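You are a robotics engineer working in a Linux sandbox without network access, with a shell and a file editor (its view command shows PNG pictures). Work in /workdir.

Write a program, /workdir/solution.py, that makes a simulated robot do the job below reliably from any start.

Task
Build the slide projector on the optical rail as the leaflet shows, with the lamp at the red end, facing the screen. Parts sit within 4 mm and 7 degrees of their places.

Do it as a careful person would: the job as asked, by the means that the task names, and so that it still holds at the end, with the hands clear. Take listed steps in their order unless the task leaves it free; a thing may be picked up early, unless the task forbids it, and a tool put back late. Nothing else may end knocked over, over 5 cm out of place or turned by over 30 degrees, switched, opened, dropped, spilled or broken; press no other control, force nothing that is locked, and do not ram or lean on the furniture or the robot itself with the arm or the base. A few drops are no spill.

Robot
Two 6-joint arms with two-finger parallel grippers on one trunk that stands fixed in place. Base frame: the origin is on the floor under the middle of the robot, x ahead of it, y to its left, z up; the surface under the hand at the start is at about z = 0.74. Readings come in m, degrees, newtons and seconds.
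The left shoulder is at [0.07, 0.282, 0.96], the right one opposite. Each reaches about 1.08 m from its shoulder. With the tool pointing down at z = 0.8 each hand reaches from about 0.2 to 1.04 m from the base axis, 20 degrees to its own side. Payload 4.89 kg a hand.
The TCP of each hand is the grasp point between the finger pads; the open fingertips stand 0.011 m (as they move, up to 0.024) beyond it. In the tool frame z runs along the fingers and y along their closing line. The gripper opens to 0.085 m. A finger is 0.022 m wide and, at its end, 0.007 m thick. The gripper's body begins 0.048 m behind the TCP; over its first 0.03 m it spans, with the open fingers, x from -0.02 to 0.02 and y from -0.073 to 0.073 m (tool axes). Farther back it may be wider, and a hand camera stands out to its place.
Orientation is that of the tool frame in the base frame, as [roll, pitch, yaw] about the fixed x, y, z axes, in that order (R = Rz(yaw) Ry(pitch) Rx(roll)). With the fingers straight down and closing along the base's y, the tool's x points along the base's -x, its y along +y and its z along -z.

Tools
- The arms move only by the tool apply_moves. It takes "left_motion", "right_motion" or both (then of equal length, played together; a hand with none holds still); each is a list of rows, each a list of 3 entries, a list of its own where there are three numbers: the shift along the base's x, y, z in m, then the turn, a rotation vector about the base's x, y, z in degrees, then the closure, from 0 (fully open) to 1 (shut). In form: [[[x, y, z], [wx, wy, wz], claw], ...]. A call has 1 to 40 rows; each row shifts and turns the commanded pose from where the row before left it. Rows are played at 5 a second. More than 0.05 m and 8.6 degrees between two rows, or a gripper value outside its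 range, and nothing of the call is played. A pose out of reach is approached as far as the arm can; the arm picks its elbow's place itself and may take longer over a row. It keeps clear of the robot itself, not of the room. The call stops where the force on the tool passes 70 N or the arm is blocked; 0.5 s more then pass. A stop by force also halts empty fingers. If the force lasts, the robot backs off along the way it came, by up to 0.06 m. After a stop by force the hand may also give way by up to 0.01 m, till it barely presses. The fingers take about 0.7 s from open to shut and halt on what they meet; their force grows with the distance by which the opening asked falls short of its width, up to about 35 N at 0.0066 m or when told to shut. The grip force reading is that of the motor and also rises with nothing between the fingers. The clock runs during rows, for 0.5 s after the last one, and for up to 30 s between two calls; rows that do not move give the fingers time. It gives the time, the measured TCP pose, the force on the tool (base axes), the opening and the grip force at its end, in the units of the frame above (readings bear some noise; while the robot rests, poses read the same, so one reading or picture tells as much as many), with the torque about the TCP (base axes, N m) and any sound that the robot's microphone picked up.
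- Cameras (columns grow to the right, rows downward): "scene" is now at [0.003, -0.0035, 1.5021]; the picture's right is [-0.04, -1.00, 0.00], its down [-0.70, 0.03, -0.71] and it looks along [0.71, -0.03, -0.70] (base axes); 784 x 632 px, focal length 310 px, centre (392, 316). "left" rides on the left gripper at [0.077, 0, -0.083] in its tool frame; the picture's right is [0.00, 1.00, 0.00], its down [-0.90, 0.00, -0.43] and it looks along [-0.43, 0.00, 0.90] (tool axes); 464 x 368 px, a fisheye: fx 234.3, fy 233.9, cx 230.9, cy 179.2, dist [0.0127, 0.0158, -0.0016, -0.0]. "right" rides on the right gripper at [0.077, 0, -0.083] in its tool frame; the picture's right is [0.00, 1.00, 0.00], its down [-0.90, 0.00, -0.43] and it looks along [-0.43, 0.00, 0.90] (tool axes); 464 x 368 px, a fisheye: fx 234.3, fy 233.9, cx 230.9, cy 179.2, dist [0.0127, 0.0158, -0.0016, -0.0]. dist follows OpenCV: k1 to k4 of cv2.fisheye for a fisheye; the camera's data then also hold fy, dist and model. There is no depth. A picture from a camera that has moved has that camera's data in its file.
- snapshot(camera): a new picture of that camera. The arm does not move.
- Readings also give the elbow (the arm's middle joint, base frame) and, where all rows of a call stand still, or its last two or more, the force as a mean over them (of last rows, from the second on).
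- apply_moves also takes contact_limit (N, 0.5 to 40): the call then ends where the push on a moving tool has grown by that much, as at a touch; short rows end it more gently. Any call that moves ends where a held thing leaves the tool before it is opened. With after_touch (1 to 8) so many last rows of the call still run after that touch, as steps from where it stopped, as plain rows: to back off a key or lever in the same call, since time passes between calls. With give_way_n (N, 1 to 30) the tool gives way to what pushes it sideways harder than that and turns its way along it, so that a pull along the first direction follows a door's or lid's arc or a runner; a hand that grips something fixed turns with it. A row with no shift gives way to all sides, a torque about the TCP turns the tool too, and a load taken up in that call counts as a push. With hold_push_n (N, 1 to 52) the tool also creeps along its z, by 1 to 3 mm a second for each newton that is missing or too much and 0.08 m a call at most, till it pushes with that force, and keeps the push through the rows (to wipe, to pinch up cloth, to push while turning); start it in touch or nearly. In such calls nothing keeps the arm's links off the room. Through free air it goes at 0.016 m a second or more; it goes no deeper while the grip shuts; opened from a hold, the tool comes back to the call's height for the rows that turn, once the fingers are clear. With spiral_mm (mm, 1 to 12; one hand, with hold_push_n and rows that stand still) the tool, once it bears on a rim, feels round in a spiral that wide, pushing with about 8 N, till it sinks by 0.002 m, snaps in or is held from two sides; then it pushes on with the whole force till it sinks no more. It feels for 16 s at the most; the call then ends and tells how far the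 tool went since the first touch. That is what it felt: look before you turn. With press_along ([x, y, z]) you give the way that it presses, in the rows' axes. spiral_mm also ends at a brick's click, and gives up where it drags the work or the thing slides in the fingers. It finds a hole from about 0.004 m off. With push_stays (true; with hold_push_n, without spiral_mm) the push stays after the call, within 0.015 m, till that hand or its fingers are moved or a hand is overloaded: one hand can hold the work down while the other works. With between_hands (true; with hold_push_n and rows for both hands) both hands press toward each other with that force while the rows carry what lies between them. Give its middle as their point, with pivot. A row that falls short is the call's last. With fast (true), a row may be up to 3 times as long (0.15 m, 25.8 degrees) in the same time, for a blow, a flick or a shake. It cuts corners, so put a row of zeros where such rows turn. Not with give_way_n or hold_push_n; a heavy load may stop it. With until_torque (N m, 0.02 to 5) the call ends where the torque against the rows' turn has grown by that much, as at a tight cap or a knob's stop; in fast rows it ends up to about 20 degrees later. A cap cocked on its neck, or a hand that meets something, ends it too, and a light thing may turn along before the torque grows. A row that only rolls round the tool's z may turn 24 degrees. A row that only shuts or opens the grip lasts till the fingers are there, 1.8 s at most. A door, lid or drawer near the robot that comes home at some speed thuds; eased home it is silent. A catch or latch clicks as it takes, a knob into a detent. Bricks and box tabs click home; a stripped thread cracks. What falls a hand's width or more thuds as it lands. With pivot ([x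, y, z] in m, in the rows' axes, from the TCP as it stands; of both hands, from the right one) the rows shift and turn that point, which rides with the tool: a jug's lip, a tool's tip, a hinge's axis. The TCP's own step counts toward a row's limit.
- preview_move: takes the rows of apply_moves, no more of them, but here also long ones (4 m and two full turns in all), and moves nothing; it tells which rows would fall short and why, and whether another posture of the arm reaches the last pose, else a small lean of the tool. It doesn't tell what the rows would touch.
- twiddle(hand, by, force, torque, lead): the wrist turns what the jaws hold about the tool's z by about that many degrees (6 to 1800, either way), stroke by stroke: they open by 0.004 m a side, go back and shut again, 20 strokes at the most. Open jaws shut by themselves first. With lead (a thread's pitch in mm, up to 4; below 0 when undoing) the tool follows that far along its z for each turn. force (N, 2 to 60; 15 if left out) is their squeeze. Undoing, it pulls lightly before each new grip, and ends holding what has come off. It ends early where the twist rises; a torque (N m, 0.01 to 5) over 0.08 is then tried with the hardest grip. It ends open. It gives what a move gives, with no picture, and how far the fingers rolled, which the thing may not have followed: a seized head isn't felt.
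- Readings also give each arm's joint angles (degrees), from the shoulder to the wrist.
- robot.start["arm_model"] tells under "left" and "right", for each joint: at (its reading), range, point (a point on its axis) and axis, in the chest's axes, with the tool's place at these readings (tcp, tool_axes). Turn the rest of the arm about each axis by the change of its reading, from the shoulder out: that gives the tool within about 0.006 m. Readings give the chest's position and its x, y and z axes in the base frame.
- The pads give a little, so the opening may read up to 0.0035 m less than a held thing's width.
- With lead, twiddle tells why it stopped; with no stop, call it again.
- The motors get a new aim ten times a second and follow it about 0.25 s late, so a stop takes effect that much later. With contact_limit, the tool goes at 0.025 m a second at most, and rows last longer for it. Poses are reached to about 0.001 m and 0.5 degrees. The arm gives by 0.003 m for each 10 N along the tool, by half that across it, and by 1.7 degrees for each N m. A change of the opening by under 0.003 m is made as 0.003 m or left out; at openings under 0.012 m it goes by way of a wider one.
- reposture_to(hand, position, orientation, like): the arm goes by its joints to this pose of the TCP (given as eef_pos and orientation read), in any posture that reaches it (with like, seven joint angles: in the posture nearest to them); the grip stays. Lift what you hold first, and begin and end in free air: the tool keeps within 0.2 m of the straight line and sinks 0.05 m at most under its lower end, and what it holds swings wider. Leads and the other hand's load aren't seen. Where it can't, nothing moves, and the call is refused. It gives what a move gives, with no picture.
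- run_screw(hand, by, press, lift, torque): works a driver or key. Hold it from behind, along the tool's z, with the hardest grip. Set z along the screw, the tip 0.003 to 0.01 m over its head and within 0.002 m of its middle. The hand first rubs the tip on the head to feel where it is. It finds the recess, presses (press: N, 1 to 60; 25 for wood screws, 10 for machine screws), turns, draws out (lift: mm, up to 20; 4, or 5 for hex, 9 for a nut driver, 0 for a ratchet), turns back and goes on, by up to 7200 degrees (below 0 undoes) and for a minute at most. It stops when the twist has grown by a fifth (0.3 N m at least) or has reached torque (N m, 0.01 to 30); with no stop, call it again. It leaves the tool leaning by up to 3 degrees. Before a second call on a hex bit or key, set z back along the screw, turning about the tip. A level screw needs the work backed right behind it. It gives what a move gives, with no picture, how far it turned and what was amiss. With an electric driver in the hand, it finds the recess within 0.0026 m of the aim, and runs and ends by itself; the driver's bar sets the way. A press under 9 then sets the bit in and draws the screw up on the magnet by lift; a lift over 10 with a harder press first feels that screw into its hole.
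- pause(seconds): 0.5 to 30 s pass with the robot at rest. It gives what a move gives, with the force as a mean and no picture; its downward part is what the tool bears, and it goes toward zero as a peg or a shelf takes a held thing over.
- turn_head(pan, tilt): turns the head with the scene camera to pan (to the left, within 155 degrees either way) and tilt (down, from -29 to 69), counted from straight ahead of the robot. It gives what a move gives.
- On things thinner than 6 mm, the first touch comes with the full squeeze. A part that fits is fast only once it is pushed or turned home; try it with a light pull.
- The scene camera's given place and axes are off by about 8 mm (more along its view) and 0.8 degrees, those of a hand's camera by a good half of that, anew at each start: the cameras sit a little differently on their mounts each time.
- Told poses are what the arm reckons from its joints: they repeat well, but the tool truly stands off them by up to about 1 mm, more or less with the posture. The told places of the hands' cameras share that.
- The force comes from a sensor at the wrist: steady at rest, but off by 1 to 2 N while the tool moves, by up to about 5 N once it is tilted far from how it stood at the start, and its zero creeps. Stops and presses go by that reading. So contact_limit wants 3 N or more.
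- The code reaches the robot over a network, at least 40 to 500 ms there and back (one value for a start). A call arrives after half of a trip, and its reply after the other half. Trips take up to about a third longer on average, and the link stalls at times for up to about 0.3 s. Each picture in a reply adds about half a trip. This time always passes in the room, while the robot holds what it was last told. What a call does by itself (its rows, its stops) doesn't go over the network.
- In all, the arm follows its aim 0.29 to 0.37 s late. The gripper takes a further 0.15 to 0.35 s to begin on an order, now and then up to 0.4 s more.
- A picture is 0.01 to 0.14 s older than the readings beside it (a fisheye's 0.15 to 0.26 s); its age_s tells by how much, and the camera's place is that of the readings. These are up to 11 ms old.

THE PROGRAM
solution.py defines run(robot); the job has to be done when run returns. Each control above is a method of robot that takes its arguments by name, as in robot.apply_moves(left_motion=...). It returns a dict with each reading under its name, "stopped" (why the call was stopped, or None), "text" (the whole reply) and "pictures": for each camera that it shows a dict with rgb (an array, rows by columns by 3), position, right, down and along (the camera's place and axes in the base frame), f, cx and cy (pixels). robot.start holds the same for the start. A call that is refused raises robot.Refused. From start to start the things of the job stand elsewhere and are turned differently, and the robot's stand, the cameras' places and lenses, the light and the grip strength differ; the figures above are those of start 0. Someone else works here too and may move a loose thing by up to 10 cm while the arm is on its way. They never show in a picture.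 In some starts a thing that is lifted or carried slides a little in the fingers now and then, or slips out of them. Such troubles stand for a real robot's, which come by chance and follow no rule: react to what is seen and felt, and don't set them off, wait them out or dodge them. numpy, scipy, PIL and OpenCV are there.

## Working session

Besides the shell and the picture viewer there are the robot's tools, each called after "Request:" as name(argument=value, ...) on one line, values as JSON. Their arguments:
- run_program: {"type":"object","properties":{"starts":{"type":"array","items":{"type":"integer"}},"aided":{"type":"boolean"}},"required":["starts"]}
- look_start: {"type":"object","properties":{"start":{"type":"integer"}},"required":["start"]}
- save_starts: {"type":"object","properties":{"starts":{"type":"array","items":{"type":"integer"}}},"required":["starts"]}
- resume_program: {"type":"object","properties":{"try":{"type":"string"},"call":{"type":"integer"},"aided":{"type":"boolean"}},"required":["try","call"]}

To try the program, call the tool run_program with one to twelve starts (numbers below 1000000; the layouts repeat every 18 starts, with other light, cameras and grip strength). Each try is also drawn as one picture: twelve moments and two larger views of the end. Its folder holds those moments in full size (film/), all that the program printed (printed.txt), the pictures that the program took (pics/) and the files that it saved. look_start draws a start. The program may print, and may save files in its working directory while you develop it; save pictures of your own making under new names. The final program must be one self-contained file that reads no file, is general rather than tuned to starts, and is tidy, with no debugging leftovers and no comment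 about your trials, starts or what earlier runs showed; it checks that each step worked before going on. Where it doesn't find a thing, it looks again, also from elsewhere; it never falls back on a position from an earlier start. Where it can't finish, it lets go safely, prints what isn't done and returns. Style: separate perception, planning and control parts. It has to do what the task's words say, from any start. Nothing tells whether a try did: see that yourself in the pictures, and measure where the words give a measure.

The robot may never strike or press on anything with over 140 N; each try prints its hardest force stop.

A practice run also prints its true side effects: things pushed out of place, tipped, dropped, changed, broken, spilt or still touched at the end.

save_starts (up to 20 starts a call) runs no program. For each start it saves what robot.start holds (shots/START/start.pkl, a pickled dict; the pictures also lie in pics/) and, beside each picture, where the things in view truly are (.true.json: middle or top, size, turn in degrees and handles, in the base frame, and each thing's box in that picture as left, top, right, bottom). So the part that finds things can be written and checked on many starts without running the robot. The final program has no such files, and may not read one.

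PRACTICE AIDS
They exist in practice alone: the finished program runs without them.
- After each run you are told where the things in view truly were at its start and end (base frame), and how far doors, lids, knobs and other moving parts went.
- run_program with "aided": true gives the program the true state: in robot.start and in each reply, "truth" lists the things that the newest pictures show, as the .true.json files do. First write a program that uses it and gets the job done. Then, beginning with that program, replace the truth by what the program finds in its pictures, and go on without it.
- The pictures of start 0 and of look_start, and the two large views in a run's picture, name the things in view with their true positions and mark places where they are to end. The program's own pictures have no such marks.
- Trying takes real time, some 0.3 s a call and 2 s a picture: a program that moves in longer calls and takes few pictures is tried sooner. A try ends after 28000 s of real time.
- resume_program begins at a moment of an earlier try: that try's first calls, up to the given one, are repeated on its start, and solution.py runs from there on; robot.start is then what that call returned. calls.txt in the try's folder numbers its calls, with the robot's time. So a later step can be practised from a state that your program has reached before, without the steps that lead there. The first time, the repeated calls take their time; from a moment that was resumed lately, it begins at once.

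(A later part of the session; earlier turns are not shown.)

View /workdir/v/a.png

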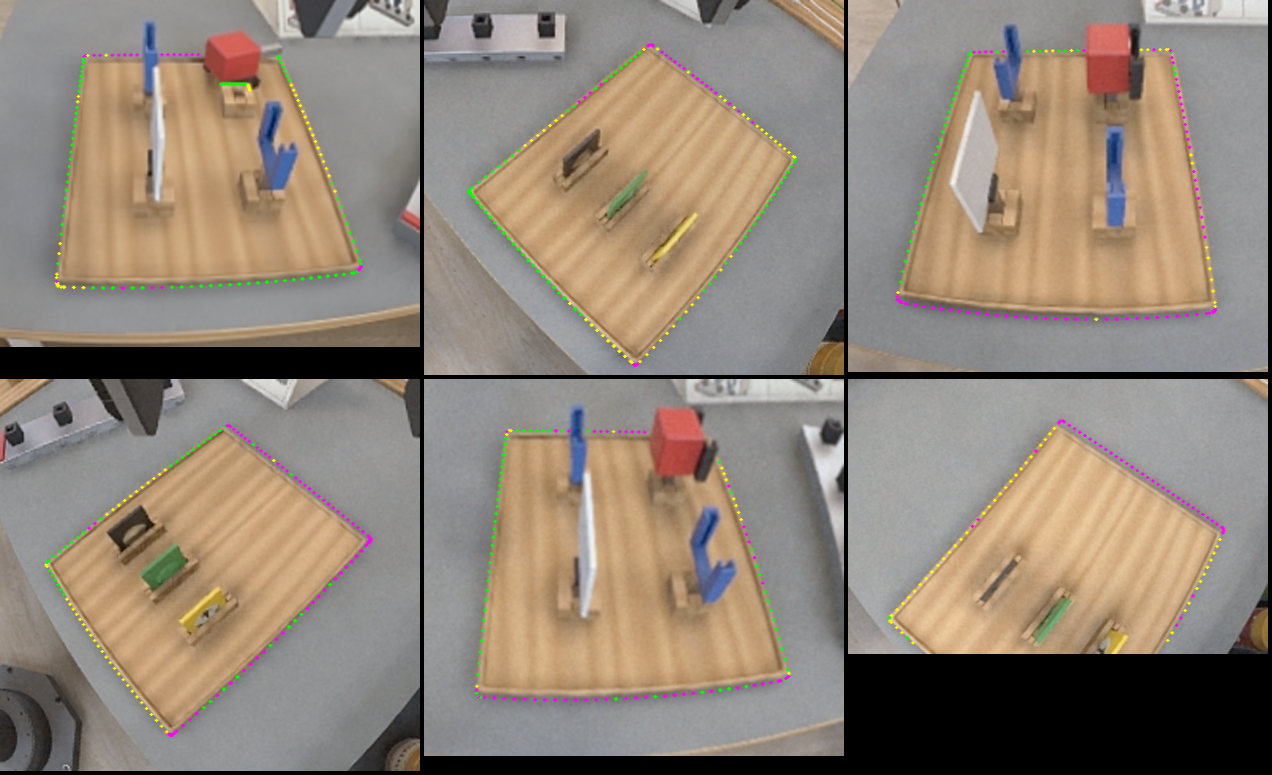

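```bash
cd /workdir; ls; wc -l src/*.py; cat src/00_head.py src/10_models.py
```

```text
dev
pics
runs
shots
solution.py
src
start0
v
  197 src/00_head.py
  295 src/10_models.py
  255 src/20_vision.py
  165 src/25_search.py
  487 src/30_planning.py
  154 src/40_control.py
  379 src/50_job.py
 1932 total
"""Build the slide projector on the optical rail.

Models       box models of the kit and the hands, and the kinematics of the arms
Perception   finds things by colour and outline, and fits their models to the edges in pictures
Planning     chooses grips, hand-overs, viewpoints and free paths
Control      plays paths, grips and pushes, with the force stops of the robot
Job          the steps of the leaflet, each checked before the next

Poses are 4 x 4 matrices; lengths are in metres unless a table says millimetres.
"""
import itertools
from collections import Counter
from contextlib import suppress
from dataclasses import dataclass, replace
from functools import cached_property, lru_cache

import cv2
import numpy as np
from scipy.ndimage import uniform_filter
from scipy.sparse.csgraph import dijkstra
from scipy.spatial.transform import Rotation

# ======================================================================================
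# Geometry
# ======================================================================================

MM = 0.001
DEG = np.pi / 180
X, Y, Z = np.eye(3)


def turn(axis, degrees):
    """Rotation matrix, or a stack of them for an array of angles."""
    return Rotation.from_rotvec(np.multiply.outer(degrees, axis), degrees=True).as_matrix()


def pose(position=(0, 0, 0), axes=np.eye(3)):
    """Pose, or a stack of poses, from positions and rotation matrices."""
    position = np.asarray(position, float)
    result = np.zeros(np.broadcast_shapes(position.shape[:-1], axes.shape[:-2]) + (4, 4))
    result[..., :3, :3] = axes
    result[..., :3, 3] = position
    result[..., 3, 3] = 1
    return result


def inverse(frame):
    return np.linalg.inv(frame)


def carry(frame, points):
    """Points (n, 3) of a frame, or of each of a stack of frames, in the parent frame."""
    return points @ np.swapaxes(frame[..., :3, :3], -1, -2) + frame[..., None, :3, 3]


def small_move(step):
    """Pose from a shift and a rotation vector."""
    return pose(step[:3], Rotation.from_rotvec(step[3:]).as_matrix())


def difference(a, b):
    """Shift and rotation vector from pose a to pose b, in a's axes."""
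    between = inverse(a) @ b
    return np.r_[between[:3, 3], Rotation.from_matrix(between[:3, :3]).as_rotvec()]


def apart(a, b):
    """Distance and angle (degrees) between two poses."""
    step = difference(a, b)
    return np.linalg.norm(step[:3]), np.linalg.norm(step[3:]) / DEG


def unit(vectors):
    return vectors / np.maximum(np.linalg.norm(vectors, axis=-1, keepdims=True), 1e-12)


def ramp(values, zero, one):
    return np.clip((values - zero) / (one - zero), 0, 1)


def lattice(*ticks):
    """All combinations of the ticks, one in each row."""
    return np.stack(np.meshgrid(*ticks, indexing="ij"), -1).reshape(-1, len(ticks))


class Solids:
    """Oriented boxes, each with a colour."""

    def __init__(self, frames, halves, colours):
        self.frames, self.halves, self.colours = frames, halves, np.asarray(colours)

    def __add__(self, other):
        return Solids(np.concatenate([self.frames, other.frames]),
                      np.concatenate([self.halves, other.halves]),
                      np.concatenate([self.colours, other.colours]))

    def __getitem__(self, chosen):
        return Solids(self.frames[chosen], self.halves[chosen], self.colours[chosen])

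    @staticmethod
    def from_table(rows):
        """Rows of x0, x1, y0, y1, z0, z1 (millimetres) and a colour."""
        ends = np.array([row[:6] for row in rows], float).reshape(-1, 3, 2) * MM
        halves = np.abs(ends[..., 1] - ends[..., 0]) / 2
        return Solids(pose(ends.mean(2)), halves, [row[6] for row in rows])

    @staticmethod
    def beam(start, end, across, half_width, half_depth, overhang):
        """A part of the robot between two points."""
        along = unit(end - start)
        side = unit(np.cross(along, across))
        frame = pose((start + end) / 2, np.column_stack([np.cross(side, along), side, along]))
        half = [half_width, half_depth, np.linalg.norm(end - start) / 2 + overhang]
        return Solids(frame[None], np.array([half]), ["hand"])

    def at(self, frame):
        return Solids(frame @ self.frames, self.halves, self.colours)

    def local(self, points, shift=True):
        """Points (n, 3) in the axes of each box: (3, boxes, n)."""
        axes = self.frames[:, :3, :3].transpose(2, 0, 1)
        result = (axes.reshape(-1, 3) @ points.T).reshape(3, len(self.halves), len(points))
        return result - (axes * self.frames[:, :3, 3]).sum(2)[..., None] if shift else result

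    def distances(self, points):
        """Signed distance of each box from each point: (boxes, n)."""
        over = np.abs(self.local(points)) - self.halves.T[..., None]
        return np.sqrt((np.maximum(over, 0) ** 2).sum(0)) + np.minimum(over.max(0), 0)

    def clearance(self, points, enough=0.03):
        """Distance of each point (..., 3) from the nearest box, counted up to enough."""
        flat = points.reshape(-1, 3)
        result = np.full(len(flat), enough, float)
        spans = np.einsum("bij,bj->bi", np.abs(self.frames[:, :3, :3]), self.halves) + enough
        low, high = self.frames[:, :3, 3] - spans, self.frames[:, :3, 3] + spans
        x, y, z = columns = np.ascontiguousarray(flat.T)
        within = (low < columns.max(1, initial=-np.inf)) & (high > columns.min(1, initial=np.inf))
        for box in np.flatnonzero(within.all(1)):
            (x0, y0, z0), (x1, y1, z1) = low[box], high[box]
            near = np.flatnonzero((z < z1) & (z > z0) & (x > x0) & (x < x1) & (y > y0) & (y < y1))
            if len(near):
                result[near] = np.minimum(result[near], self[box:box + 1].distances(flat[near])[0])
        return result.reshape(points.shape[:-1])

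    def cast(self, origin, rays):
        """Range and colour of the first box that each unit ray meets."""
        towards = self.frames[:, :3, 3] - origin
        passing = (towards ** 2).sum(1) - (towards @ rays.T).max(1, initial=0) ** 2
        boxes = self[passing < (self.halves ** 2).sum(1)]
        if not len(boxes.halves) or not len(rays):
            return np.full(len(rays), np.inf), np.full(len(rays), "")
        slowness = 1 / (boxes.local(rays, shift=False) + 1e-12)
        middle = -boxes.local(origin[None]) * slowness
        span = boxes.halves.T[..., None] * np.abs(slowness)
        enter, leave = (middle - span).max(0), (middle + span).min(0)
        enter[(enter > leave) | (enter < 0)] = np.inf
        ranges = enter.min(0)
        return ranges, np.where(np.isfinite(ranges), boxes.colours[enter.argmin(0)], "")

    def wire(self, spacing):
        """Points along the edges of the boxes."""
        clouds = [np.zeros((0, 3))]
        for frame, half in zip(self.frames, self.halves):
            ticks = [np.linspace(-1, 1, 1 + int(np.ceil(2 * h / spacing))) for h in half]
            grid = lattice(*ticks)
            clouds.append(carry(frame, grid[(np.abs(grid) == 1).sum(1) >= 2] * half))
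        return np.concatenate(clouds)


class Body:
    """Boxes and points on their edges: what a test for collisions needs."""

    def __init__(self, solids, points=None):
        if points is None:
            points = solids.wire(12 * MM)
            points = points[solids.clearance(points) > -0.5 * MM]
        self.solids, self.points = solids, points

    def __add__(self, other):
        return Body(self.solids + other.solids, np.concatenate([self.points, other.points]))

    def at(self, frame):
        return Body(self.solids.at(frame), carry(frame, self.points))

    def gaps(self, frames, other, enough=0.03):
        """Distance from the other body with this one at each of a stack of frames."""
        result = other.solids.clearance(carry(frames, self.points[::11]), MM).min(1)
        unsure = result > -MM
        if unsure.any():
            cloud = carry(frames[unsure], self.points)
            low, high = cloud[:, ::5].min((0, 1)) - 0.04, cloud[:, ::5].max((0, 1)) + 0.04
            near = other.points[((other.points > low) & (other.points < high)).all(1)]
            theirs = carry(inverse(frames[unsure]), near)
            result[unsure] = np.hstack([other.solids.clearance(cloud, enough),
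                                        self.solids.clearance(theirs, enough)]).min(1)
        return result


# ======================================================================================
# Models
# ======================================================================================

TABLE_Z = 0.74
TRAY_Z = TABLE_Z + 5 * MM
HANDS = ("left", "right")
OTHER = {"left": "right", "right": "left"}
SIDE = {"left": 1, "right": -1}
FULL_OPENING = 0.085
HALF_TURN = pose(axes=turn(Z, 180))
FINGERS_DOWN = turn(Y, 180)
CAMERA_ON_TOOL = pose((0.077, 0, -0.083), turn(Y, -25.5) @ turn(Z, 90))


class Shape(Body):
    """A part as boxes. Its origin is at its foot, x is the way of the light and z is up.

    The first box has the colour by which the part is searched. spots lists where it may be pinched,
    as a closing axis and a point across it (millimetres); stand is what holds it upright on its tray;
    window gives the height and radius of an optical surface, which the fingers keep off.
    """

    def __init__(self, rows, spots=(), stand=None, two_faced=True, rounding=None, lean=0, window=(0, 0)):
        super().__init__(Solids.from_table(rows))
        self.spots, self.stand, self.window = spots, stand, np.array(window) * MM
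        self.facings = [np.eye(4), HALF_TURN] if two_faced else [np.eye(4)]
        self.upright = pose(Z * (TRAY_Z if stand else TABLE_Z), turn(Y, lean))
        self.low, self.high = self.points.min(0), self.points.max(0)
        self.middle = (self.low + self.high) / 2
        self.mass_centre = np.average(self.solids.frames[:, :3, 3], 0, self.solids.halves.prod(1))
        self.edges = self.sample_edges(rounding or {})

    def sample_edges(self, rounding):
        """Points along all edges, with their two face normals, radius and colour."""
        samples = []
        for frame, half, colour in zip(self.solids.frames, self.solids.halves, self.solids.colours):
            radius = rounding.get(colour, 0) * MM
            for along, first, second in itertools.product(range(3), (-1, 1), (-1, 1)):
                tangent, a, b = np.roll(np.eye(3), -along, 0) * [[1], [first], [second]]
                span = half[along] - radius - 0.8 * MM
                count = np.clip(round(2 * span / (2.5 * MM)), 1, 32)
                for offset in ((np.arange(count) + 0.5) / count * 2 - 1) * span:
                    point = frame[:3, 3] + (a + b) * (half - radius) + tangent * offset
                    samples.append((point, a, b, radius, colour))
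        return [np.array(column) for column in zip(*samples)]


def slot_frame(x, colour):
    return [(x - 6, x + 6, 19, 30, 56, 96, colour), (x - 6, x + 6, -30, -19, 56, 96, colour),
            (x - 6, x + 6, -30, 30, 50, 56, colour)]


def tray_with(stand, places):
    """A wooden tray with a rim, and with a stand at each place."""
    (x, y, z), rim = stand.high / MM, (0, 12, "wood")
    return Shape([(-130, 130, -160, 160, 0, 5, "wood"), (-130, -125, -160, 160, *rim), (125, 130, -160, 160, *rim),
                  (-130, 130, -160, -155, *rim), (-130, 130, 155, 160, *rim)]
                 + [(a - x, a + x, b - y, b + y, 5, 5 + z, "wood") for a, b in places], two_faced=False)


def spots(axis, xs, ys, zs):
    return [(axis, point) for point in itertools.product(xs, ys, zs)]


SOCKETS = (-125, -35, 45, 135)
POST = (-5, 5, -5, 5, 0, 50, "steel")
POST_SPOTS = spots(0, [0], [0], [10, 23, 36]) + spots(1, [0], [0], [10, 23, 36])
POST_STAND = Shape([(-17, 17, -17, 17, 0, 22, "wood")])
MOUNT_STAND = Shape([(-10, 10, -34, 34, 0, 18, "wood")])
STAND_PLACES = {POST_STAND: lattice((-50, 50), (-70, 60)), MOUNT_STAND: lattice((-65, 0, 65), [-40])}
TRAYS = {tray_with(stand, places): stand for stand, places in STAND_PLACES.items()}
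LEAFLET = Shape([(0, 3, -210, 210, 0, 300, "paper"), (3, 130, -207, 207, 3, 297, "")], lean=30)
RAIL = Shape([(x - 11.4, x + 11.4, -11.4, 11.4, 24, 52, "black") for x in SOCKETS]
             + [(-160, -150, -35, 35, 24, 30, "red"), (-160, 160, -35, 35, 0, 24, "rail")], two_faced=False)
LAMP = Shape([(-24, 16, -23, 23, 50, 102, "red"), POST] + slot_frame(22, "black"),
             spots(0, [0], [-14, -7, 0, 7, 14], [76, 90]) + spots(1, [-15, -4, 7], [0], [61, 76, 91])
             + spots(2, [-15, -4], [-14, 0, 14], [0]) + spots(1, [22], [0], [62, 84]) + POST_SPOTS,
             POST_STAND, two_faced=False, rounding={"red": 4})
HOLDER = Shape(slot_frame(0, "blue") + [POST],
               spots(0, [0], [-24.5, 24.5], [62, 84]) + spots(1, [0], [0], [62, 74, 86])
               + spots(2, [0], [-24.5, 24.5], [0]) + POST_SPOTS, POST_STAND)
SCREEN = Shape([(-2, 2, -40, 40, 54, 124, "white"), (-6, 6, -12, 12, 50, 58, "black"), POST],
               spots(0, [0], [-28, 0, 28], [70, 90, 112]) + spots(1, [0], [0], [68, 95, 112]) + POST_SPOTS,
               POST_STAND)
MOUNT_SPOTS = (spots(0, [0], [-15, 0, 15], [50, 55]) + spots(0, [0], [-21, 21], [4, 31])
               + spots(1, [0], [0], [10, 31, 46, 54])
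               + spots(2, [0], [-12, 0, 12], [0]))
FILTER, SLIDE, LENS = (Shape([(-2, 2, -25, 25, 0, 62, colour)], MOUNT_SPOTS, MOUNT_STAND, window=(24, 17.5))
                       for colour in ("green", "yellow", "black"))


@dataclass(frozen=True)
class Step:
    """A step of the leaflet: the part goes down into a socket or slot of its base (millimetres)."""
    part: str
    shape: Shape
    base: str
    seat: tuple
    depth: float


STEPS = (Step("lamp", LAMP, "rail", (SOCKETS[0], 0, 24), 28),
         Step("first holder", HOLDER, "rail", (SOCKETS[1], 0, 24), 28),
         Step("second holder", HOLDER, "rail", (SOCKETS[2], 0, 24), 28),
         Step("screen", SCREEN, "rail", (SOCKETS[3], 0, 24), 28),
         Step("colour filter", FILTER, "lamp", (22, 0, 56), 40),
         Step("arrow slide", SLIDE, "first holder", (0, 0, 56), 40),
         Step("lens", LENS, "second holder", (0, 0, 56), 40))


@dataclass(eq=False)
class Thing:
    """A part in the room. While a hand holds it, its pose is in that hand's tool frame."""
    name: str
    shape: Shape
    pose: np.ndarray = None
    hand: str = None
    width: float = 0.0      # between the fingers that hold it


def tip_reach(opening):
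    """How far the fingertips stand beyond the TCP: they swing on links."""
    return np.sqrt(0.05715 ** 2 - (opening / 2 - 0.0049) ** 2) - 0.0325


def tip_height(tools, opening):
    """Height of the lower corners of the fingertips."""
    return tools[..., 2, 3] + tools[..., 2, 2] * tip_reach(opening) - 11 * MM * abs(tools[..., 2, 0])


def hand_solids(opening):
    """The hand in its tool frame. The last four boxes are the fingertips."""
    y, tip = opening / 2 / MM, tip_reach(opening) / MM
    palm = Solids.from_table([(-20, 20, -40, 40, -100, -48, "hand"), (-35, 35, -35, 35, -200, -98, "hand"),
                              (-54, -30, -18, 18, -120, -82, "hand"), (37, 70, -16, 16, -126, -104, "hand"),
                              (64, 99, -17, 17, -118, -84, "hand")])
    links = Solids.from_table([(-14, 14, y + 1, y + 20, tip - 52, tip - 37.5, "hand")])
    knuckle = (0, 44 + 22 * np.sqrt(0.1 + y / 47), -66 - 0.5 * y)
    for start, end, width in (((0, 12.7, -76.6), (0, y + 7.8, tip - 44.6), 39),
                              (knuckle, (0, y + 25, tip - 51), 27), (knuckle, (0, 31, -83), 20)):
        links += Solids.beam(np.array(start) * MM, np.array(end) * MM, X, width / 2 * MM, 6.5 * MM, 6 * MM)
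    tips = Solids.from_table([(-11, 11, y, y + 7.5, tip - 37.5, tip, "hand"),
                              (-5, 5, y + 7.5, y + 12, tip - 37.5, tip - 6, "hand")])
    return palm + links + links.at(HALF_TURN) + tips + tips.at(HALF_TURN)


@lru_cache(maxsize=None)
def hand_body(opening_mm):
    """The hand with room to spare round all but its fingertips."""
    solids = hand_solids(opening_mm * MM)
    solids.halves[:5] += 6 * MM
    solids.halves[5:-4] += 2 * MM
    return Body(solids)


class Arm:
    """Closed-form kinematics of an arm, elbow up. The right arm is solved as a mirrored left one."""
    RADIUS = 0.06

    def __init__(self, hand, start):
        model = start["arm_model"][hand]
        self.mirror = np.diag([1, SIDE[hand], 1, 1])
        points = np.array([*model["point"], model["tcp"]])[[0, 1, 3, 4, 5, 6, 7]]
        links, sideways = np.diff(points, axis=0), np.array(model["axis"][1])
        self.base = (points[0] + start["chest position"]) @ self.mirror[:3, :3]
        self.offset = abs((points[4] - points[0]) @ sideways)
        self.upper, self.fore = np.linalg.norm(np.cross(links[1:3], sideways), axis=1)
        self.wrist, self.tool = np.abs(np.array(model["axis"][5:]) @ (points[6] - points[4]))

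    def solve(self, tools):
        """Joint angles (..., 6; degrees) for tool poses. Out of reach, the elbow's angle is negative."""
        tools = self.mirror @ tools @ self.mirror
        x, z = tools[..., :3, 0], tools[..., :3, 2]
        centre = tools[..., :3, 3] - self.tool * z - self.base
        away = np.maximum(np.hypot(centre[..., 0], centre[..., 1]), self.offset)
        heading = np.arctan2(centre[..., 1], centre[..., 0]) + np.arcsin(self.offset / away)
        ahead, side = self.plane(heading)
        link = unit(np.cross(z, side))
        dip = np.arctan2(-link[..., 2], (link * ahead).sum(-1))
        out, up = (centre * ahead).sum(-1) - self.wrist * np.cos(dip), centre[..., 2] + self.wrist * np.sin(dip)
        cosine = (out ** 2 + up ** 2 - self.upper ** 2 - self.fore ** 2) / (2 * self.upper * self.fore)
        elbow = np.arccos(np.clip(cosine, -1, 1)) - np.maximum(cosine - 1, 0)
        shoulder = np.arctan2(out, up) - np.arctan2(np.sin(elbow), self.upper / self.fore + np.cos(elbow))
        swing = np.arccos(np.clip(-(z * side).sum(-1), -1, 1))
        roll = np.arctan2((x * np.cross(z, link)).sum(-1), -(x * link).sum(-1))
        return np.stack([-heading, shoulder, elbow, shoulder + elbow - dip, swing, roll], -1) / DEG

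    def forward(self, joints):
        """Tool poses, and the corners (..., 7, 3) of the arm from the shoulder to the flange."""
        pan, shoulder, elbow, pitch, swing, roll = np.moveaxis(joints * DEG, -1, 0)[..., None]
        ahead, side = self.plane(-pan[..., 0])
        dip = shoulder + elbow - pitch
        link = np.cos(dip) * ahead - np.sin(dip) * Z
        z = np.sin(swing) * np.cross(side, link) - np.cos(swing) * side
        x = np.sin(roll) * np.cross(z, link) - np.cos(roll) * link
        corners = self.base + np.cumsum(np.stack([
            -self.offset * side, self.upper * (np.sin(shoulder) * ahead + np.cos(shoulder) * Z), self.offset * side,
            self.fore * (np.sin(shoulder + elbow) * ahead + np.cos(shoulder + elbow) * Z), -self.offset * side,
            self.wrist * link, 0.04 * z, (self.tool - 0.04) * z], -2), -2)
        tools = pose(corners[..., -1, :], np.stack([x, np.cross(z, x), z], -1))
        return self.mirror @ tools @ self.mirror, corners[..., :-1, :] @ self.mirror[:3, :3]

    @staticmethod
    def plane(heading):
        cos, sin = np.cos(heading)[..., None], np.sin(heading)[..., None]
        return cos * X + sin * Y, cos * Y - sin * X

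    @staticmethod
    def strain(joints):
        """How near the posture is to a joint's end or a singularity: 0 at ease, 1.4 at the limit."""
        pan, _, elbow, pitch, swing, roll = np.moveaxis(joints, -1, 0)
        return np.max([0 * pan, (abs(pan) - 45) / 25, (45 - elbow) / 27, (elbow - 125) / 20,
                       (abs(pitch - 137) - 65) / 25, (abs(swing - 90) - 40) / 25, (abs(roll) - 151) / 16], 0)

    def spine(self, joints):
        """Points (..., n, 3) along the middle of the links; the last twelve are in the wrist."""
        corners = self.forward(joints)[1]
        return np.concatenate([np.linspace(corners[..., k, :], corners[..., k + 1, :], count, axis=-2)
                               for k, count in enumerate((8, 4, 10, 5, 4, 3))], -2)

    def solids(self, tool):
        corners = self.forward(self.solve(tool))[1]
        beams = [Solids.beam(a, b, np.array([0.3, 0.5, 0.8]), 0.05, 0.05, 0.06)
                 for a, b in zip(corners, corners[1:])]
        return sum(beams[1:], beams[0])


class World:
    """All that is known: the things, what stands round them, and the state of the hands."""

    def __init__(self, start):
        self.arms = {hand: Arm(hand, start) for hand in HANDS}
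        shapes = {"leaflet": LEAFLET, "rail": RAIL, **{step.part: step.shape for step in STEPS}}
        self.things = {name: Thing(name, shape) for name, shape in shapes.items()}
        self.trays, self.done = [Thing("tray", shape) for shape in TRAYS], set()
        self.bench = None
        self.tools, self.openings = {}, {}
        self.note(start)

    def note(self, reply):
        for hand in HANDS:
            axes = Rotation.from_euler("xyz", reply[f"{hand}_orientation"], degrees=True).as_matrix()
            self.tools[hand] = pose(reply[f"{hand}_eef_pos"], axes)
            self.openings[hand] = reply[f"{hand}_opening"]

    def robot_solids(self):
        left, right = (hand_solids(self.openings[hand]).at(self.tools[hand]) + self.arms[hand].solids(self.tools[hand])
                       for hand in HANDS)
        return left + right

    def known(self):
        return [thing for thing in (*self.things.values(), *self.trays) if thing.pose is not None]

    def resting(self):
        return [thing for thing in self.known() if not thing.hand]

    def kit(self):
        """The rail and the parts, as far as they rest at a known place."""
        return [thing for thing in self.resting() if thing.shape is RAIL or thing.shape.stand]

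    def held(self, hand):
        return [thing for thing in self.things.values() if thing.hand == hand]

    def pose_of(self, thing):
        return self.tools[thing.hand] @ thing.pose if thing.hand else thing.pose

    def middle_of(self, thing):
        return carry(self.pose_of(thing), thing.shape.middle[None])[0]

    def seat_of(self, step):
        return self.things[step.base].pose @ pose(np.array(step.seat) * MM)

    def misfit(self, step):
        """Distance and angle by which the part is off its seat."""
        thing, centre = self.things[step.part], pose(step.shape.middle)
        if thing.pose is None or self.things[step.base].pose is None:
            return np.inf, np.inf
        return min((apart(self.seat_of(step) @ facing @ centre, self.pose_of(thing) @ centre)
                    for facing in step.shape.facings), key=lambda off: off[1])

    def judge(self, step):
        """Note whether the part, as last measured, sits in its seat."""
        distance, angle = self.misfit(step)
        self.done.discard(step)
        if not self.things[step.part].hand and distance < 3.2 * MM and angle < 6:
            self.done.add(step)
        return step in self.done

    def mark_bench(self):
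        """Note the corners of the area over which the kit is laid out."""
        places = np.array([self.middle_of(thing) for thing in self.kit()])
        self.bench = places.min(0), places.max(0)
```

```bash
cd /workdir; cat src/20_vision.py
```

```text
# ======================================================================================
# Perception
# ======================================================================================


FLOOR = 0.2


def likeness(rgb, colour):
    """How well pixels (..., 3; the table's grey at 0.5) pass for a colour of the kit, 0 to 1."""
    r, g, b = np.moveaxis(rgb, -1, 0) + 0.03
    if colour == "red":
        return ramp(g / r, 0.62, 0.5) * ramp((g - b) / r, 0.2, 0.13)
    if colour == "blue":
        return ramp(r / b, 0.78, 0.62) * ramp(g / b, 0.92, 0.8)
    if colour == "green":
        return ramp(np.maximum(r, b) / g, 0.92, 0.8)
    if colour == "yellow":
        glaring = ramp(g / r, 0.85, 1)
        return ramp((g - b) / r + 0.2 * glaring, 0.33, 0.43) * ramp(g / r, 1.12, 1.04)
    if colour == "black":
        top = np.maximum(r, b)
        return ramp(top, 0.52, 0.38) * ramp(abs(r - b), 0.2, 0.13) * ramp(top / g, 0.75, 0.88)
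    if colour == "wood":
        return ramp(b / r, 0.82, 0.72) * ramp(g / r, 0.55, 0.65) * ramp(g / r, 0.97, 0.9)
    if colour == "steel":
        return ramp(g, 0.25, 0.4) * ramp(b / r, 0.5, 0.65) * ramp(r / b, 0.7, 0.85)
    return ramp(g, 0.25, 0.4) * ramp(b / r, 0.66, 0.8) * ramp(r / b, 0.7, 0.85)


class Camera:
    """What is learnt about a hand's camera: how it sits on its mount and how it shows the table's grey."""

    def __init__(self):
        self.mount, self.greys = np.eye(4), []


class View:
    """A picture from a hand's fisheye camera, with the state of the robot at that moment."""

    def __init__(self, camera, picture, world):
        self.camera, self.tools, self.robot_solids = camera, dict(world.tools), world.robot_solids()
        axes = np.column_stack([picture["right"], picture["down"], picture["along"]])
        self.told = pose(picture["position"], Rotation.from_matrix(axes).as_matrix())
        self.wobble = np.eye(4)
        self.focal = np.array([picture["f"], picture["fy"]])
        self.centre = np.array([picture["cx"], picture["cy"]])
        self.distortion = [*picture["dist"][::-1], 1]
        self.rgb, self.maps = picture["rgb"].astype(np.float32) / 255, {}
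        self.balance()

    def balance(self):
        """Scale the colours so that the table, the bluest large surface on the bench, is mid-grey."""
        pixels = self.project(lattice(np.arange(0.68, 1.05, 0.01), np.arange(-0.45, 0.5, 0.01), [TABLE_Z])[None])
        samples = self.read(pixels)[self.read(pixels, self.clear) > 0.99] + 1e-3
        if len(samples) > 800:
            blueness = samples[:, 2] / samples[:, 0]
            usual = np.percentile(blueness, 80, method="nearest")
            self.camera.greys.append(np.median(samples[abs(blueness / usual - 1) < 0.08], 0))
        self.rgb *= 0.5 / np.median(self.camera.greys or [0.5], 0)

    @property
    def pose(self):
        return self.told @ self.camera.mount @ self.wobble

    @property
    def eye(self):
        return self.pose[:3, 3]

    def frame_of(self, thing):
        """The frame in which the thing's pose is given."""
        return self.tools[thing.hand] if thing.hand else np.eye(4)

    def pose_of(self, thing):
        return self.frame_of(thing) @ thing.pose

    def bent(self, angles):
        return angles * np.polyval(self.distortion, angles ** 2)

    def project(self, points):
        """Pixels of points (..., 3) of the base frame."""
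        x, y, z = np.tensordot(self.pose[:3, :3], points - self.eye, (0, -1))
        radius = np.sqrt(x * x + y * y) + 1e-12
        scale = self.bent(np.arctan2(radius, z)) / radius
        return np.stack([x * scale, y * scale], -1) * self.focal + self.centre

    def shows(self, pixels, border=5):
        inside = ((pixels > border) & (pixels < np.array(self.rgb.shape[1::-1]) - border)).all(-1)
        return inside & (np.linalg.norm(pixels - self.centre, axis=-1) < 1.08 * self.focal[0] - border)

    @cached_property
    def clear(self):
        """1 where the picture shows the room, 0 where it shows the robot or nothing."""
        height, width = self.rgb.shape[:2]
        pixels = lattice(np.arange(1.5, height, 4), np.arange(1.5, width, 4))[:, ::-1]
        spread, table = (pixels - self.centre) / self.focal, np.linspace(0, 1.5, 30)
        angles = np.interp(np.linalg.norm(spread, axis=1, keepdims=True), self.bent(table), table)
        rays = np.hstack([unit(spread) * np.sin(angles), np.cos(angles)]) @ self.pose[:3, :3].T
        free = np.isinf(self.robot_solids.cast(self.eye, rays)[0]) & self.shows(pixels)
        return cv2.resize(free.reshape(height // 4, -1).astype(np.float32), (width, height))

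    def read(self, pixels, image=None):
        """Interpolated values at pixels (rows, columns, 2)."""
        image = self.rgb if image is None else image
        pieces = np.array_split(pixels.astype(np.float32), 1 + len(pixels) // 30000)
        return np.concatenate([cv2.remap(image, piece, None, cv2.INTER_LINEAR) for piece in pieces])

    def votes(self, points, colour):
        """For points (rows, columns, 3): how much they are seen in this colour, and seen at all."""
        if colour not in self.maps:
            alike = likeness(self.rgb, colour)
            if colour in ("white", "paper", "rail"):
                alike *= ramp(self.rgb[..., 1], 0.52, 0.62)
            self.maps[colour] = cv2.GaussianBlur(np.dstack([alike * self.clear, self.clear]), None, 1.2)
        return self.read(self.project(points), self.maps[colour])


@dataclass
class Outline:
    """Samples of a thing's visible outline in one view."""
    points: np.ndarray      # in the base frame
    outward: np.ndarray     # across the edge and the line of sight
    pixels: np.ndarray
    normals: np.ndarray     # outward, in the picture
    gain: np.ndarray        # pixels along the normal for each metre outward
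    colours: np.ndarray
    radii: np.ndarray

    def __getitem__(self, chosen):
        return Outline(*(column[chosen] for column in vars(self).values()))


def outline_of(shape, frame, view, scene):
    """The edges where the shape stands out against something of another colour."""
    points, first, second, radius, colours = shape.edges
    eye = view.eye
    sight = points - carry(inverse(frame), eye[None])
    on_rim = ((sight * first).sum(1) * (sight * second).sum(1) < 0) & ~np.isin(colours, ("rail", ""))
    first, second = first[on_rim], second[on_rim]
    tangent = np.cross(first, second)
    outward = unit(np.cross(tangent, sight[on_rim]))
    outward *= np.sign((outward * (first + second)).sum(1))[:, None]
    points = carry(frame, points[on_rim] + outward * radius[on_rim, None])
    outward, tangent = outward @ frame[:3, :3].T, tangent @ frame[:3, :3].T

    pixels, ahead, beside = view.project(np.stack([points, points + tangent * 1e-4, points + outward * 1e-4]))
    normals = unit(ahead - pixels)[:, ::-1] * [1, -1]
    gain = ((beside - pixels) * normals).sum(1) / 1e-4
    outline = Outline(points, outward, pixels, normals * np.sign(gain)[:, None], np.abs(gain),
                      colours[on_rim], radius[on_rim])[view.shows(pixels)]

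    ranges = np.linalg.norm(outline.points - eye, axis=1)
    pixel = outline.outward / outline.gain[:, None]
    probes = outline.points + np.multiply.outer([-2.0, 0.2, 1.5, 3.5], pixel)
    probes[1:] += outline.outward * outline.radii[:, None] * 0.42
    met_at, met = (a.reshape(4, -1) for a in scene.cast(eye, unit(probes - eye).reshape(-1, 3)))
    unhidden = (met[0] == outline.colours) & (met_at[1] > ranges - 2 * MM)
    behind = np.where(met[2:] == "hand", "black", met[2:])
    stands_out = (behind != outline.colours).all(0) & (met_at[3] > ranges - 15 * MM)
    return outline[unhidden & stands_out]


def find_edges(view, outline, reach):
    """Offset (pixels, outward) and clarity (0 to 1) of the best edge across each outline sample."""
    steps = np.arange(-reach - 2.5, reach + 2.6, 0.5)
    across = outline.pixels[:, None] + outline.normals[:, None] * steps[:, None]
    along = (outline.normals[:, ::-1] * [1, -1])[:, None]
    profile = sum(view.read(across + side * along) for side in (-1, 0, 1)) / 3
    slope, light_slope = (np.linalg.norm(p[:, 6:-2] + p[:, 5:-3] - p[:, 3:-5] - p[:, 2:-6], axis=2)
                          for p in (profile, profile ** 2))
    alike = np.zeros(profile.shape[:2])
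    for colour in set(outline.colours):
        alike[outline.colours == colour] = likeness(profile[outline.colours == colour], colour)
    inner, outer = alike[:, 1:-9], alike[:, 9:-1]
    plain = np.isin(outline.colours, ("white", "steel"))[:, None]
    fitting = (FLOOR + (1.05 - FLOOR) * inner) * (1 - outer * np.where(plain, 0.3, 0.8))
    before, here, after = light_slope[:, :-2], light_slope[:, 1:-1], light_slope[:, 2:]
    offsets = steps[5:-5]
    merit = (here >= before) * (here > after) * np.minimum(slope, 0.25 + 0.1 * slope)[:, 1:-1] * fitting
    rows, best = np.arange(len(merit)), (merit * np.exp(-0.7 * (offsets / reach) ** 2)).argmax(1)
    before, here, after = before[rows, best], here[rows, best], after[rows, best]
    nudge = np.clip((after - before) / (4 * here - 2 * before - 2 * after + 1e-9), -0.5, 0.5)
    return offsets[best] + 0.5 * nudge, ramp(merit[rows, best], 0.02, 0.1)


def by_motion(outline, frame):
    """Pixels that each outline sample moves outward with a small move of the frame."""
    lever = np.cross(outline.points - frame[:3, 3], outline.outward)
    return np.hstack([outline.outward @ frame[:3, :3], lever @ frame[:3, :3]]) * outline.gain[:, None]


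def trust(shift, degrees, axes=np.eye(3)):
    """Information matrix of a pose known to within these spreads along and about the axes."""
    result = np.zeros((6, 6))
    result[:3, :3] = axes * np.broadcast_to(shift, 3) ** -2.0 @ axes.T
    result[3:, 3:] = axes * (np.broadcast_to(degrees, 3) * DEG) ** -2.0 @ axes.T
    return result


def fit(trusts, views, others=(), first_reach=8, calibrate=False):
    """Adjust the poses of things till their outlines lie on the edges in the views.

    trusts maps each thing to the information in its present pose. Each view may be a little off
    its told pose; with calibrate the cameras' mounts are adjusted too. Other things only hide.
    Returns for each thing and view the number of outline samples expected and found.
    """
    things = list(trusts)
    cameras = list(dict.fromkeys(view.camera for view in views)) if calibrate else []
    priors = [(thing.pose, trusts[thing]) for thing in things]
    priors += [(np.eye(4), trust(0.5 * MM, 0.08)) for _ in views]
    priors += [(np.eye(4), trust((4 * MM, 4 * MM, 7 * MM), 0.4)) for _ in cameras]
    for reach in np.geomspace(first_reach, 1.6, 7).round():
        now = [t.pose for t in things] + [v.wobble for v in views] + [c.mount for c in cameras]
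        normal, pull = np.zeros((len(now), 6, len(now), 6)), np.zeros((len(now), 6))
        for k, ((mean, information), current) in enumerate(zip(priors, now)):
            normal[k, :, k], pull[k] = information, information @ difference(current, mean)
        rows, offsets, weights = [np.zeros((0, len(now), 6))], [[]], [[]]
        support = {thing: np.zeros((len(views), 2)) for thing in things}
        for v, view in enumerate(views):
            scene = sum((t.shape.solids.at(view.pose_of(t)) for t in {*things, *others}), view.robot_solids)
            for k, thing in enumerate(things):
                outline = outline_of(thing.shape, view.pose_of(thing), view, scene)
                if not len(outline.gain):
                    continue
                offset, clarity = find_edges(view, outline, reach)
                block = np.zeros((len(offset), len(now), 6))
                block[:, k] = by_motion(outline, view.pose_of(thing))
                block[:, len(things) + v] = -by_motion(outline, view.pose)
                if calibrate:
                    block[:, len(things) + len(views) + cameras.index(view.camera)] = block[:, len(things) + v]
                rows.append(block)
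                offsets.append(offset)
                weights.append(clarity * np.where(outline.colours == "steel", 0.4, 1))
                support[thing][v] = len(offset), ((clarity > 0.3) & (np.abs(offset) < 1.2)).sum()
        steps = solve_robustly(np.concatenate(rows).reshape(-1, pull.size), np.concatenate(offsets),
                               np.concatenate(weights), normal.reshape(pull.size, -1), pull.ravel(), reach / 3)
        moved = iter(current @ small_move(step) for current, step in zip(now, steps.reshape(-1, 6)))
        for thing in things:
            thing.pose = next(moved)
        for view in views:
            view.wobble = next(moved)
        for camera in cameras:
            camera.mount = next(moved)
    return support


def solve_robustly(rows, offsets, weights, normal, pull, scale):
    """Least squares with a prior, in which offsets far beyond the scale count little."""
    steps = np.zeros(len(pull))
    for widening in (3, 2, 1.3, 1):
        damped = weights / (1 + ((offsets - rows @ steps) / (scale * widening)) ** 2) ** 2
        steps = np.linalg.solve(normal + rows.T * damped @ rows, pull + rows.T @ (damped * offsets))
    return steps
```

```bash
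cd /workdir; cat src/25_search.py
```

```text
@lru_cache(maxsize=None)
def pattern_of(shape):
    """For each plain colour of the shape: points within its boxes, and as many just outside their edges."""
    chance, pattern = np.random.default_rng(0), {}
    for colour in dict.fromkeys(shape.solids.colours):
        if colour not in ("steel", ""):
            boxes = shape.solids[shape.solids.colours == colour]
            chosen = chance.choice(len(boxes.halves), 48, p=boxes.halves.prod(1) / boxes.halves.prod(1).sum())
            within = boxes.frames[chosen, :3, 3] + boxes.halves[chosen] * chance.uniform(-0.9, 0.9, (48, 3))
            reach = max(8 * MM, boxes.halves.max() / 8)
            around = chance.choice(boxes.wire(3 * MM), 600) + unit(chance.normal(size=(600, 3))) * reach
            pattern[colour] = within, around[boxes.clearance(around) > 0.7 * reach][:48]
    return pattern


def colour_share(views, colour, points_in):
    """The share of the views in which points show the colour; points_in gives them for a view."""
    votes = sum(view.votes(points_in(view), colour) for view in views)
    return votes[..., 0] / (votes[..., 1] + 0.7)


def colour_match(thing, poses, views):
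    """How well the thing's colours fill its shape and end there, at each of a stack of poses."""
    matches = []
    for colour, (within, around) in pattern_of(thing.shape).items():
        points = np.vstack([within, around])
        shares = colour_share(views, colour, lambda view: carry(view.frame_of(thing) @ poses, points))
        matches.append(shares[:, :len(within)].mean(1) - shares[:, len(within):].mean(1))
    return np.mean(matches, 0)


def distinct(shape, poses, count, least=10 * MM):
    """The first poses that differ clearly from one another."""
    corners, chosen = lattice(*zip(shape.low, shape.high)), []
    while len(poses) and len(chosen) < count:
        chosen.append(poses[0])
        for facing in shape.facings:
            moved = carry(poses, corners) - carry(chosen[-1] @ facing, corners)
            poses = poses[np.linalg.norm(moved, axis=2).mean(1) > least]
    return np.array(chosen)


def climb(shape, seeds, merit, freedom):
    """Improve the best seeds by ever smaller random moves along the free axes; the best come first."""
    chance = np.random.default_rng(0)
    poses = distinct(shape, seeds[np.argsort(-merit(seeds))], 20, 18 * MM)
    stride = np.repeat([(shape.high - shape.low).max() / 14, 15 * DEG], 3) * freedom
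    for scale in np.geomspace(1, 0.07, 10):
        steps = chance.normal(size=(24, 6)) * stride * scale
        steps[0] = 0
        pivots = pose(carry(poses, shape.mass_centre[None]))
        trials = pivots @ np.array([small_move(step) for step in steps]) @ inverse(pivots) @ poses[:, None]
        poses = trials[range(len(poses)), merit(trials.reshape(-1, 4, 4)).reshape(len(poses), -1).argmax(1)]
    return poses[np.argsort(-merit(poses))]


def guesses_on_table(thing, views, others, upright):
    """Likely poses of the thing anywhere on the table, by its colours."""
    shape, chance = thing.shape, np.random.default_rng(len(views))
    colour, (within, _) = next(iter(pattern_of(shape).items()))
    taken = sum((t.shape.solids.at(t.pose) for t in others if not (upright and t.shape.solids.colours[0] == "wood")),
                Solids.from_table([(0, 2000, -2000, 2000, 0, TABLE_Z / MM - 4, "")]))
    ticks = (np.arange(low, high, 8 * MM) for low, high in ((0.55, 1.3), (-0.68, 0.68), (TABLE_Z, TABLE_Z + 0.14)))
    cells = np.stack(np.meshgrid(*ticks, indexing="ij"), -1) + 3 * MM
    shares = colour_share(views, colour, lambda view: cells.reshape(len(cells), -1, 3)).reshape(cells.shape[:3])
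    odds = (np.maximum(shares - uniform_filter(shares, 9), 0) * shares) ** 3 * (taken.clearance(cells) > 6 * MM)
    anchors = chance.choice(cells.reshape(-1, 3), 3000, p=(odds.ravel() + 1e-12) / (odds.ravel() + 1e-12).sum())
    if upright:
        axes = turn(Z, chance.uniform(0, 360, 3000)) @ shape.upright[:3, :3]
    else:
        axes = Rotation.random(3000, chance).as_matrix()
    seeds = pose(anchors, axes) @ pose(-chance.choice(within, 3000))
    if upright:
        seeds[:, 2, 3] = shape.upright[2, 3]

    def merit(poses):
        sunk = -np.minimum(taken.clearance(carry(poses, shape.points[::3]), MM), 0)
        return colour_match(thing, poses, views) - 5 * sunk.max(1)

    poses = climb(shape, seeds, merit, [1, 1, 0, 0, 0, 1] if upright else 1)
    return distinct(shape, poses, 6) if upright else distinct(shape, poses, 8, 25 * MM)


def tumbled(thing):
    """The thing's pose, and those in which it is tipped about the middle of its main colour."""
    boxes = thing.shape.solids
    cloud = boxes[boxes.colours == boxes.colours[0]].wire(1)
    centre = pose((cloud.min(0) + cloud.max(0)) / 2)
    turns = centre @ pose(axes=Rotation.create_group("O").as_matrix()) @ inverse(centre)
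    return distinct(thing.shape, thing.pose @ np.array([np.eye(4), *turns]), 24)


def guesses_in_hand(thing, views):
    """Likely poses of a held thing that may have slid or swivelled between the pads."""
    x, z, swivel = lattice(*[np.linspace(-1, 1, 9)] * 3).T
    seeds = pose(np.outer(x, X) * 0.024 + np.outer(z, Z) * 0.024, turn(Y, swivel * 48)) @ thing.pose
    poses = climb(thing.shape, seeds, lambda trials: colour_match(thing, trials, views), [1, 0, 1, 0, 1, 0])
    return distinct(thing.shape, poses, 5, 4 * MM)


def levelled(thing):
    """The upright pose nearest to the thing's present one."""
    yaw = np.arctan2(-thing.pose[0, 1], thing.pose[1, 1]) / DEG
    middle = carry(thing.pose, thing.shape.middle[None])[0]
    level = pose(axes=turn(Z, yaw)) @ thing.shape.upright
    return pose((middle - carry(level, thing.shape.middle[None])[0]) * [1, 1, 0]) @ level


def stands_of(things):
    """The stands of those things that are upright at the height of their tray."""
    return [Thing("stand", t.shape.stand, t.pose) for t in things
            if t.shape.stand and not t.hand and t.pose[2, 2] > 0.98 and abs(t.pose[2, 3] - TRAY_Z) < 6 * MM]


def guesses_under(tray, parts, views):
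    """Likely poses of a tray, from the parts that stand on it."""
    kind = TRAYS[tray.shape]
    poses = np.array([levelled(replace(tray, pose=stand.pose @ facing @ pose((-x * MM, -y * MM, 0))))
                      for stand in stands_of(parts) if stand.shape is kind
                      for facing in kind.facings for x, y in STAND_PLACES[kind]])
    return poses[np.argsort(-colour_match(tray, poses, views))[:6]] if len(poses) else poses


def share_found(support):
    expected, found = support.sum(0)
    return found / (expected + 10)


def best_fit(thing, guesses, information, views, others):
    """Fit the thing from each guess and leave it at the best. Returns the share of its outline found."""
    results, reach = [], 24 if thing.shape is LEAFLET else 10
    within = next(iter(pattern_of(thing.shape).values()))[0]
    taken = [t.shape.solids.at(t.pose) for t in others if t is not thing and not t.hand]
    for thing.pose in guesses:
        support = fit({thing: information}, views, [*others, *stands_of([thing])], reach)[thing]
        if any(np.mean(solids.clearance(carry(thing.pose, within)) < -MM) > 0.4 for solids in taken):
            support[:, 1] = 0
        results.append((support.sum(0) @ [-0.55, 1], share_found(support), thing.pose))
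    _, share, thing.pose = max(results, key=lambda result: result[0])
    return share


def right_way_up(card, views):
    """The pose of a mount with its plain end, and not the end with the window, as the top."""
    patch = lattice([0], (-1.5, 1.5), (-2, 0, 2)) * MM
    probes = np.array([(0, 0, 48), (0, 0, 14), (0, 17, 48), (0, -17, 48), (0, 19, 14), (0, -19, 14)]) * MM
    plainer_top = 0
    for view in views:
        facing = unit(view.eye - card.pose[:3, 3]) @ card.pose[:3, 0]
        pixels = view.project(carry(card.pose @ pose(probes + X * 2 * MM * np.sign(facing)), patch))
        if view.read(pixels, view.clear).min() > 0.99:
            top, bottom, *margins = view.read(pixels).mean(1)
            above, below = np.linalg.norm([top, bottom] - np.reshape(margins, (2, 2, 3)).mean(1), axis=1)
            plainer_top += (below - above) * facing ** 2 / np.sum((view.eye - card.pose[:3, 3]) ** 2)
    return card.pose if plainer_top >= 0 else card.pose @ pose(Z * card.shape.high[2], turn(X, 180))


def misplaced(things, views, others):
    """Those of the things of which much should be in the views, but little is."""
    stand_ins = [replace(thing) for thing in things]
    support = fit(dict.fromkeys(stand_ins, trust(MM, 1)), views, [t for t in others if t not in things], 3)
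    return [thing for thing, stand_in in zip(things, stand_ins)
            if support[stand_in][:, 0].sum() > 50 and share_found(support[stand_in]) < 0.45]
```

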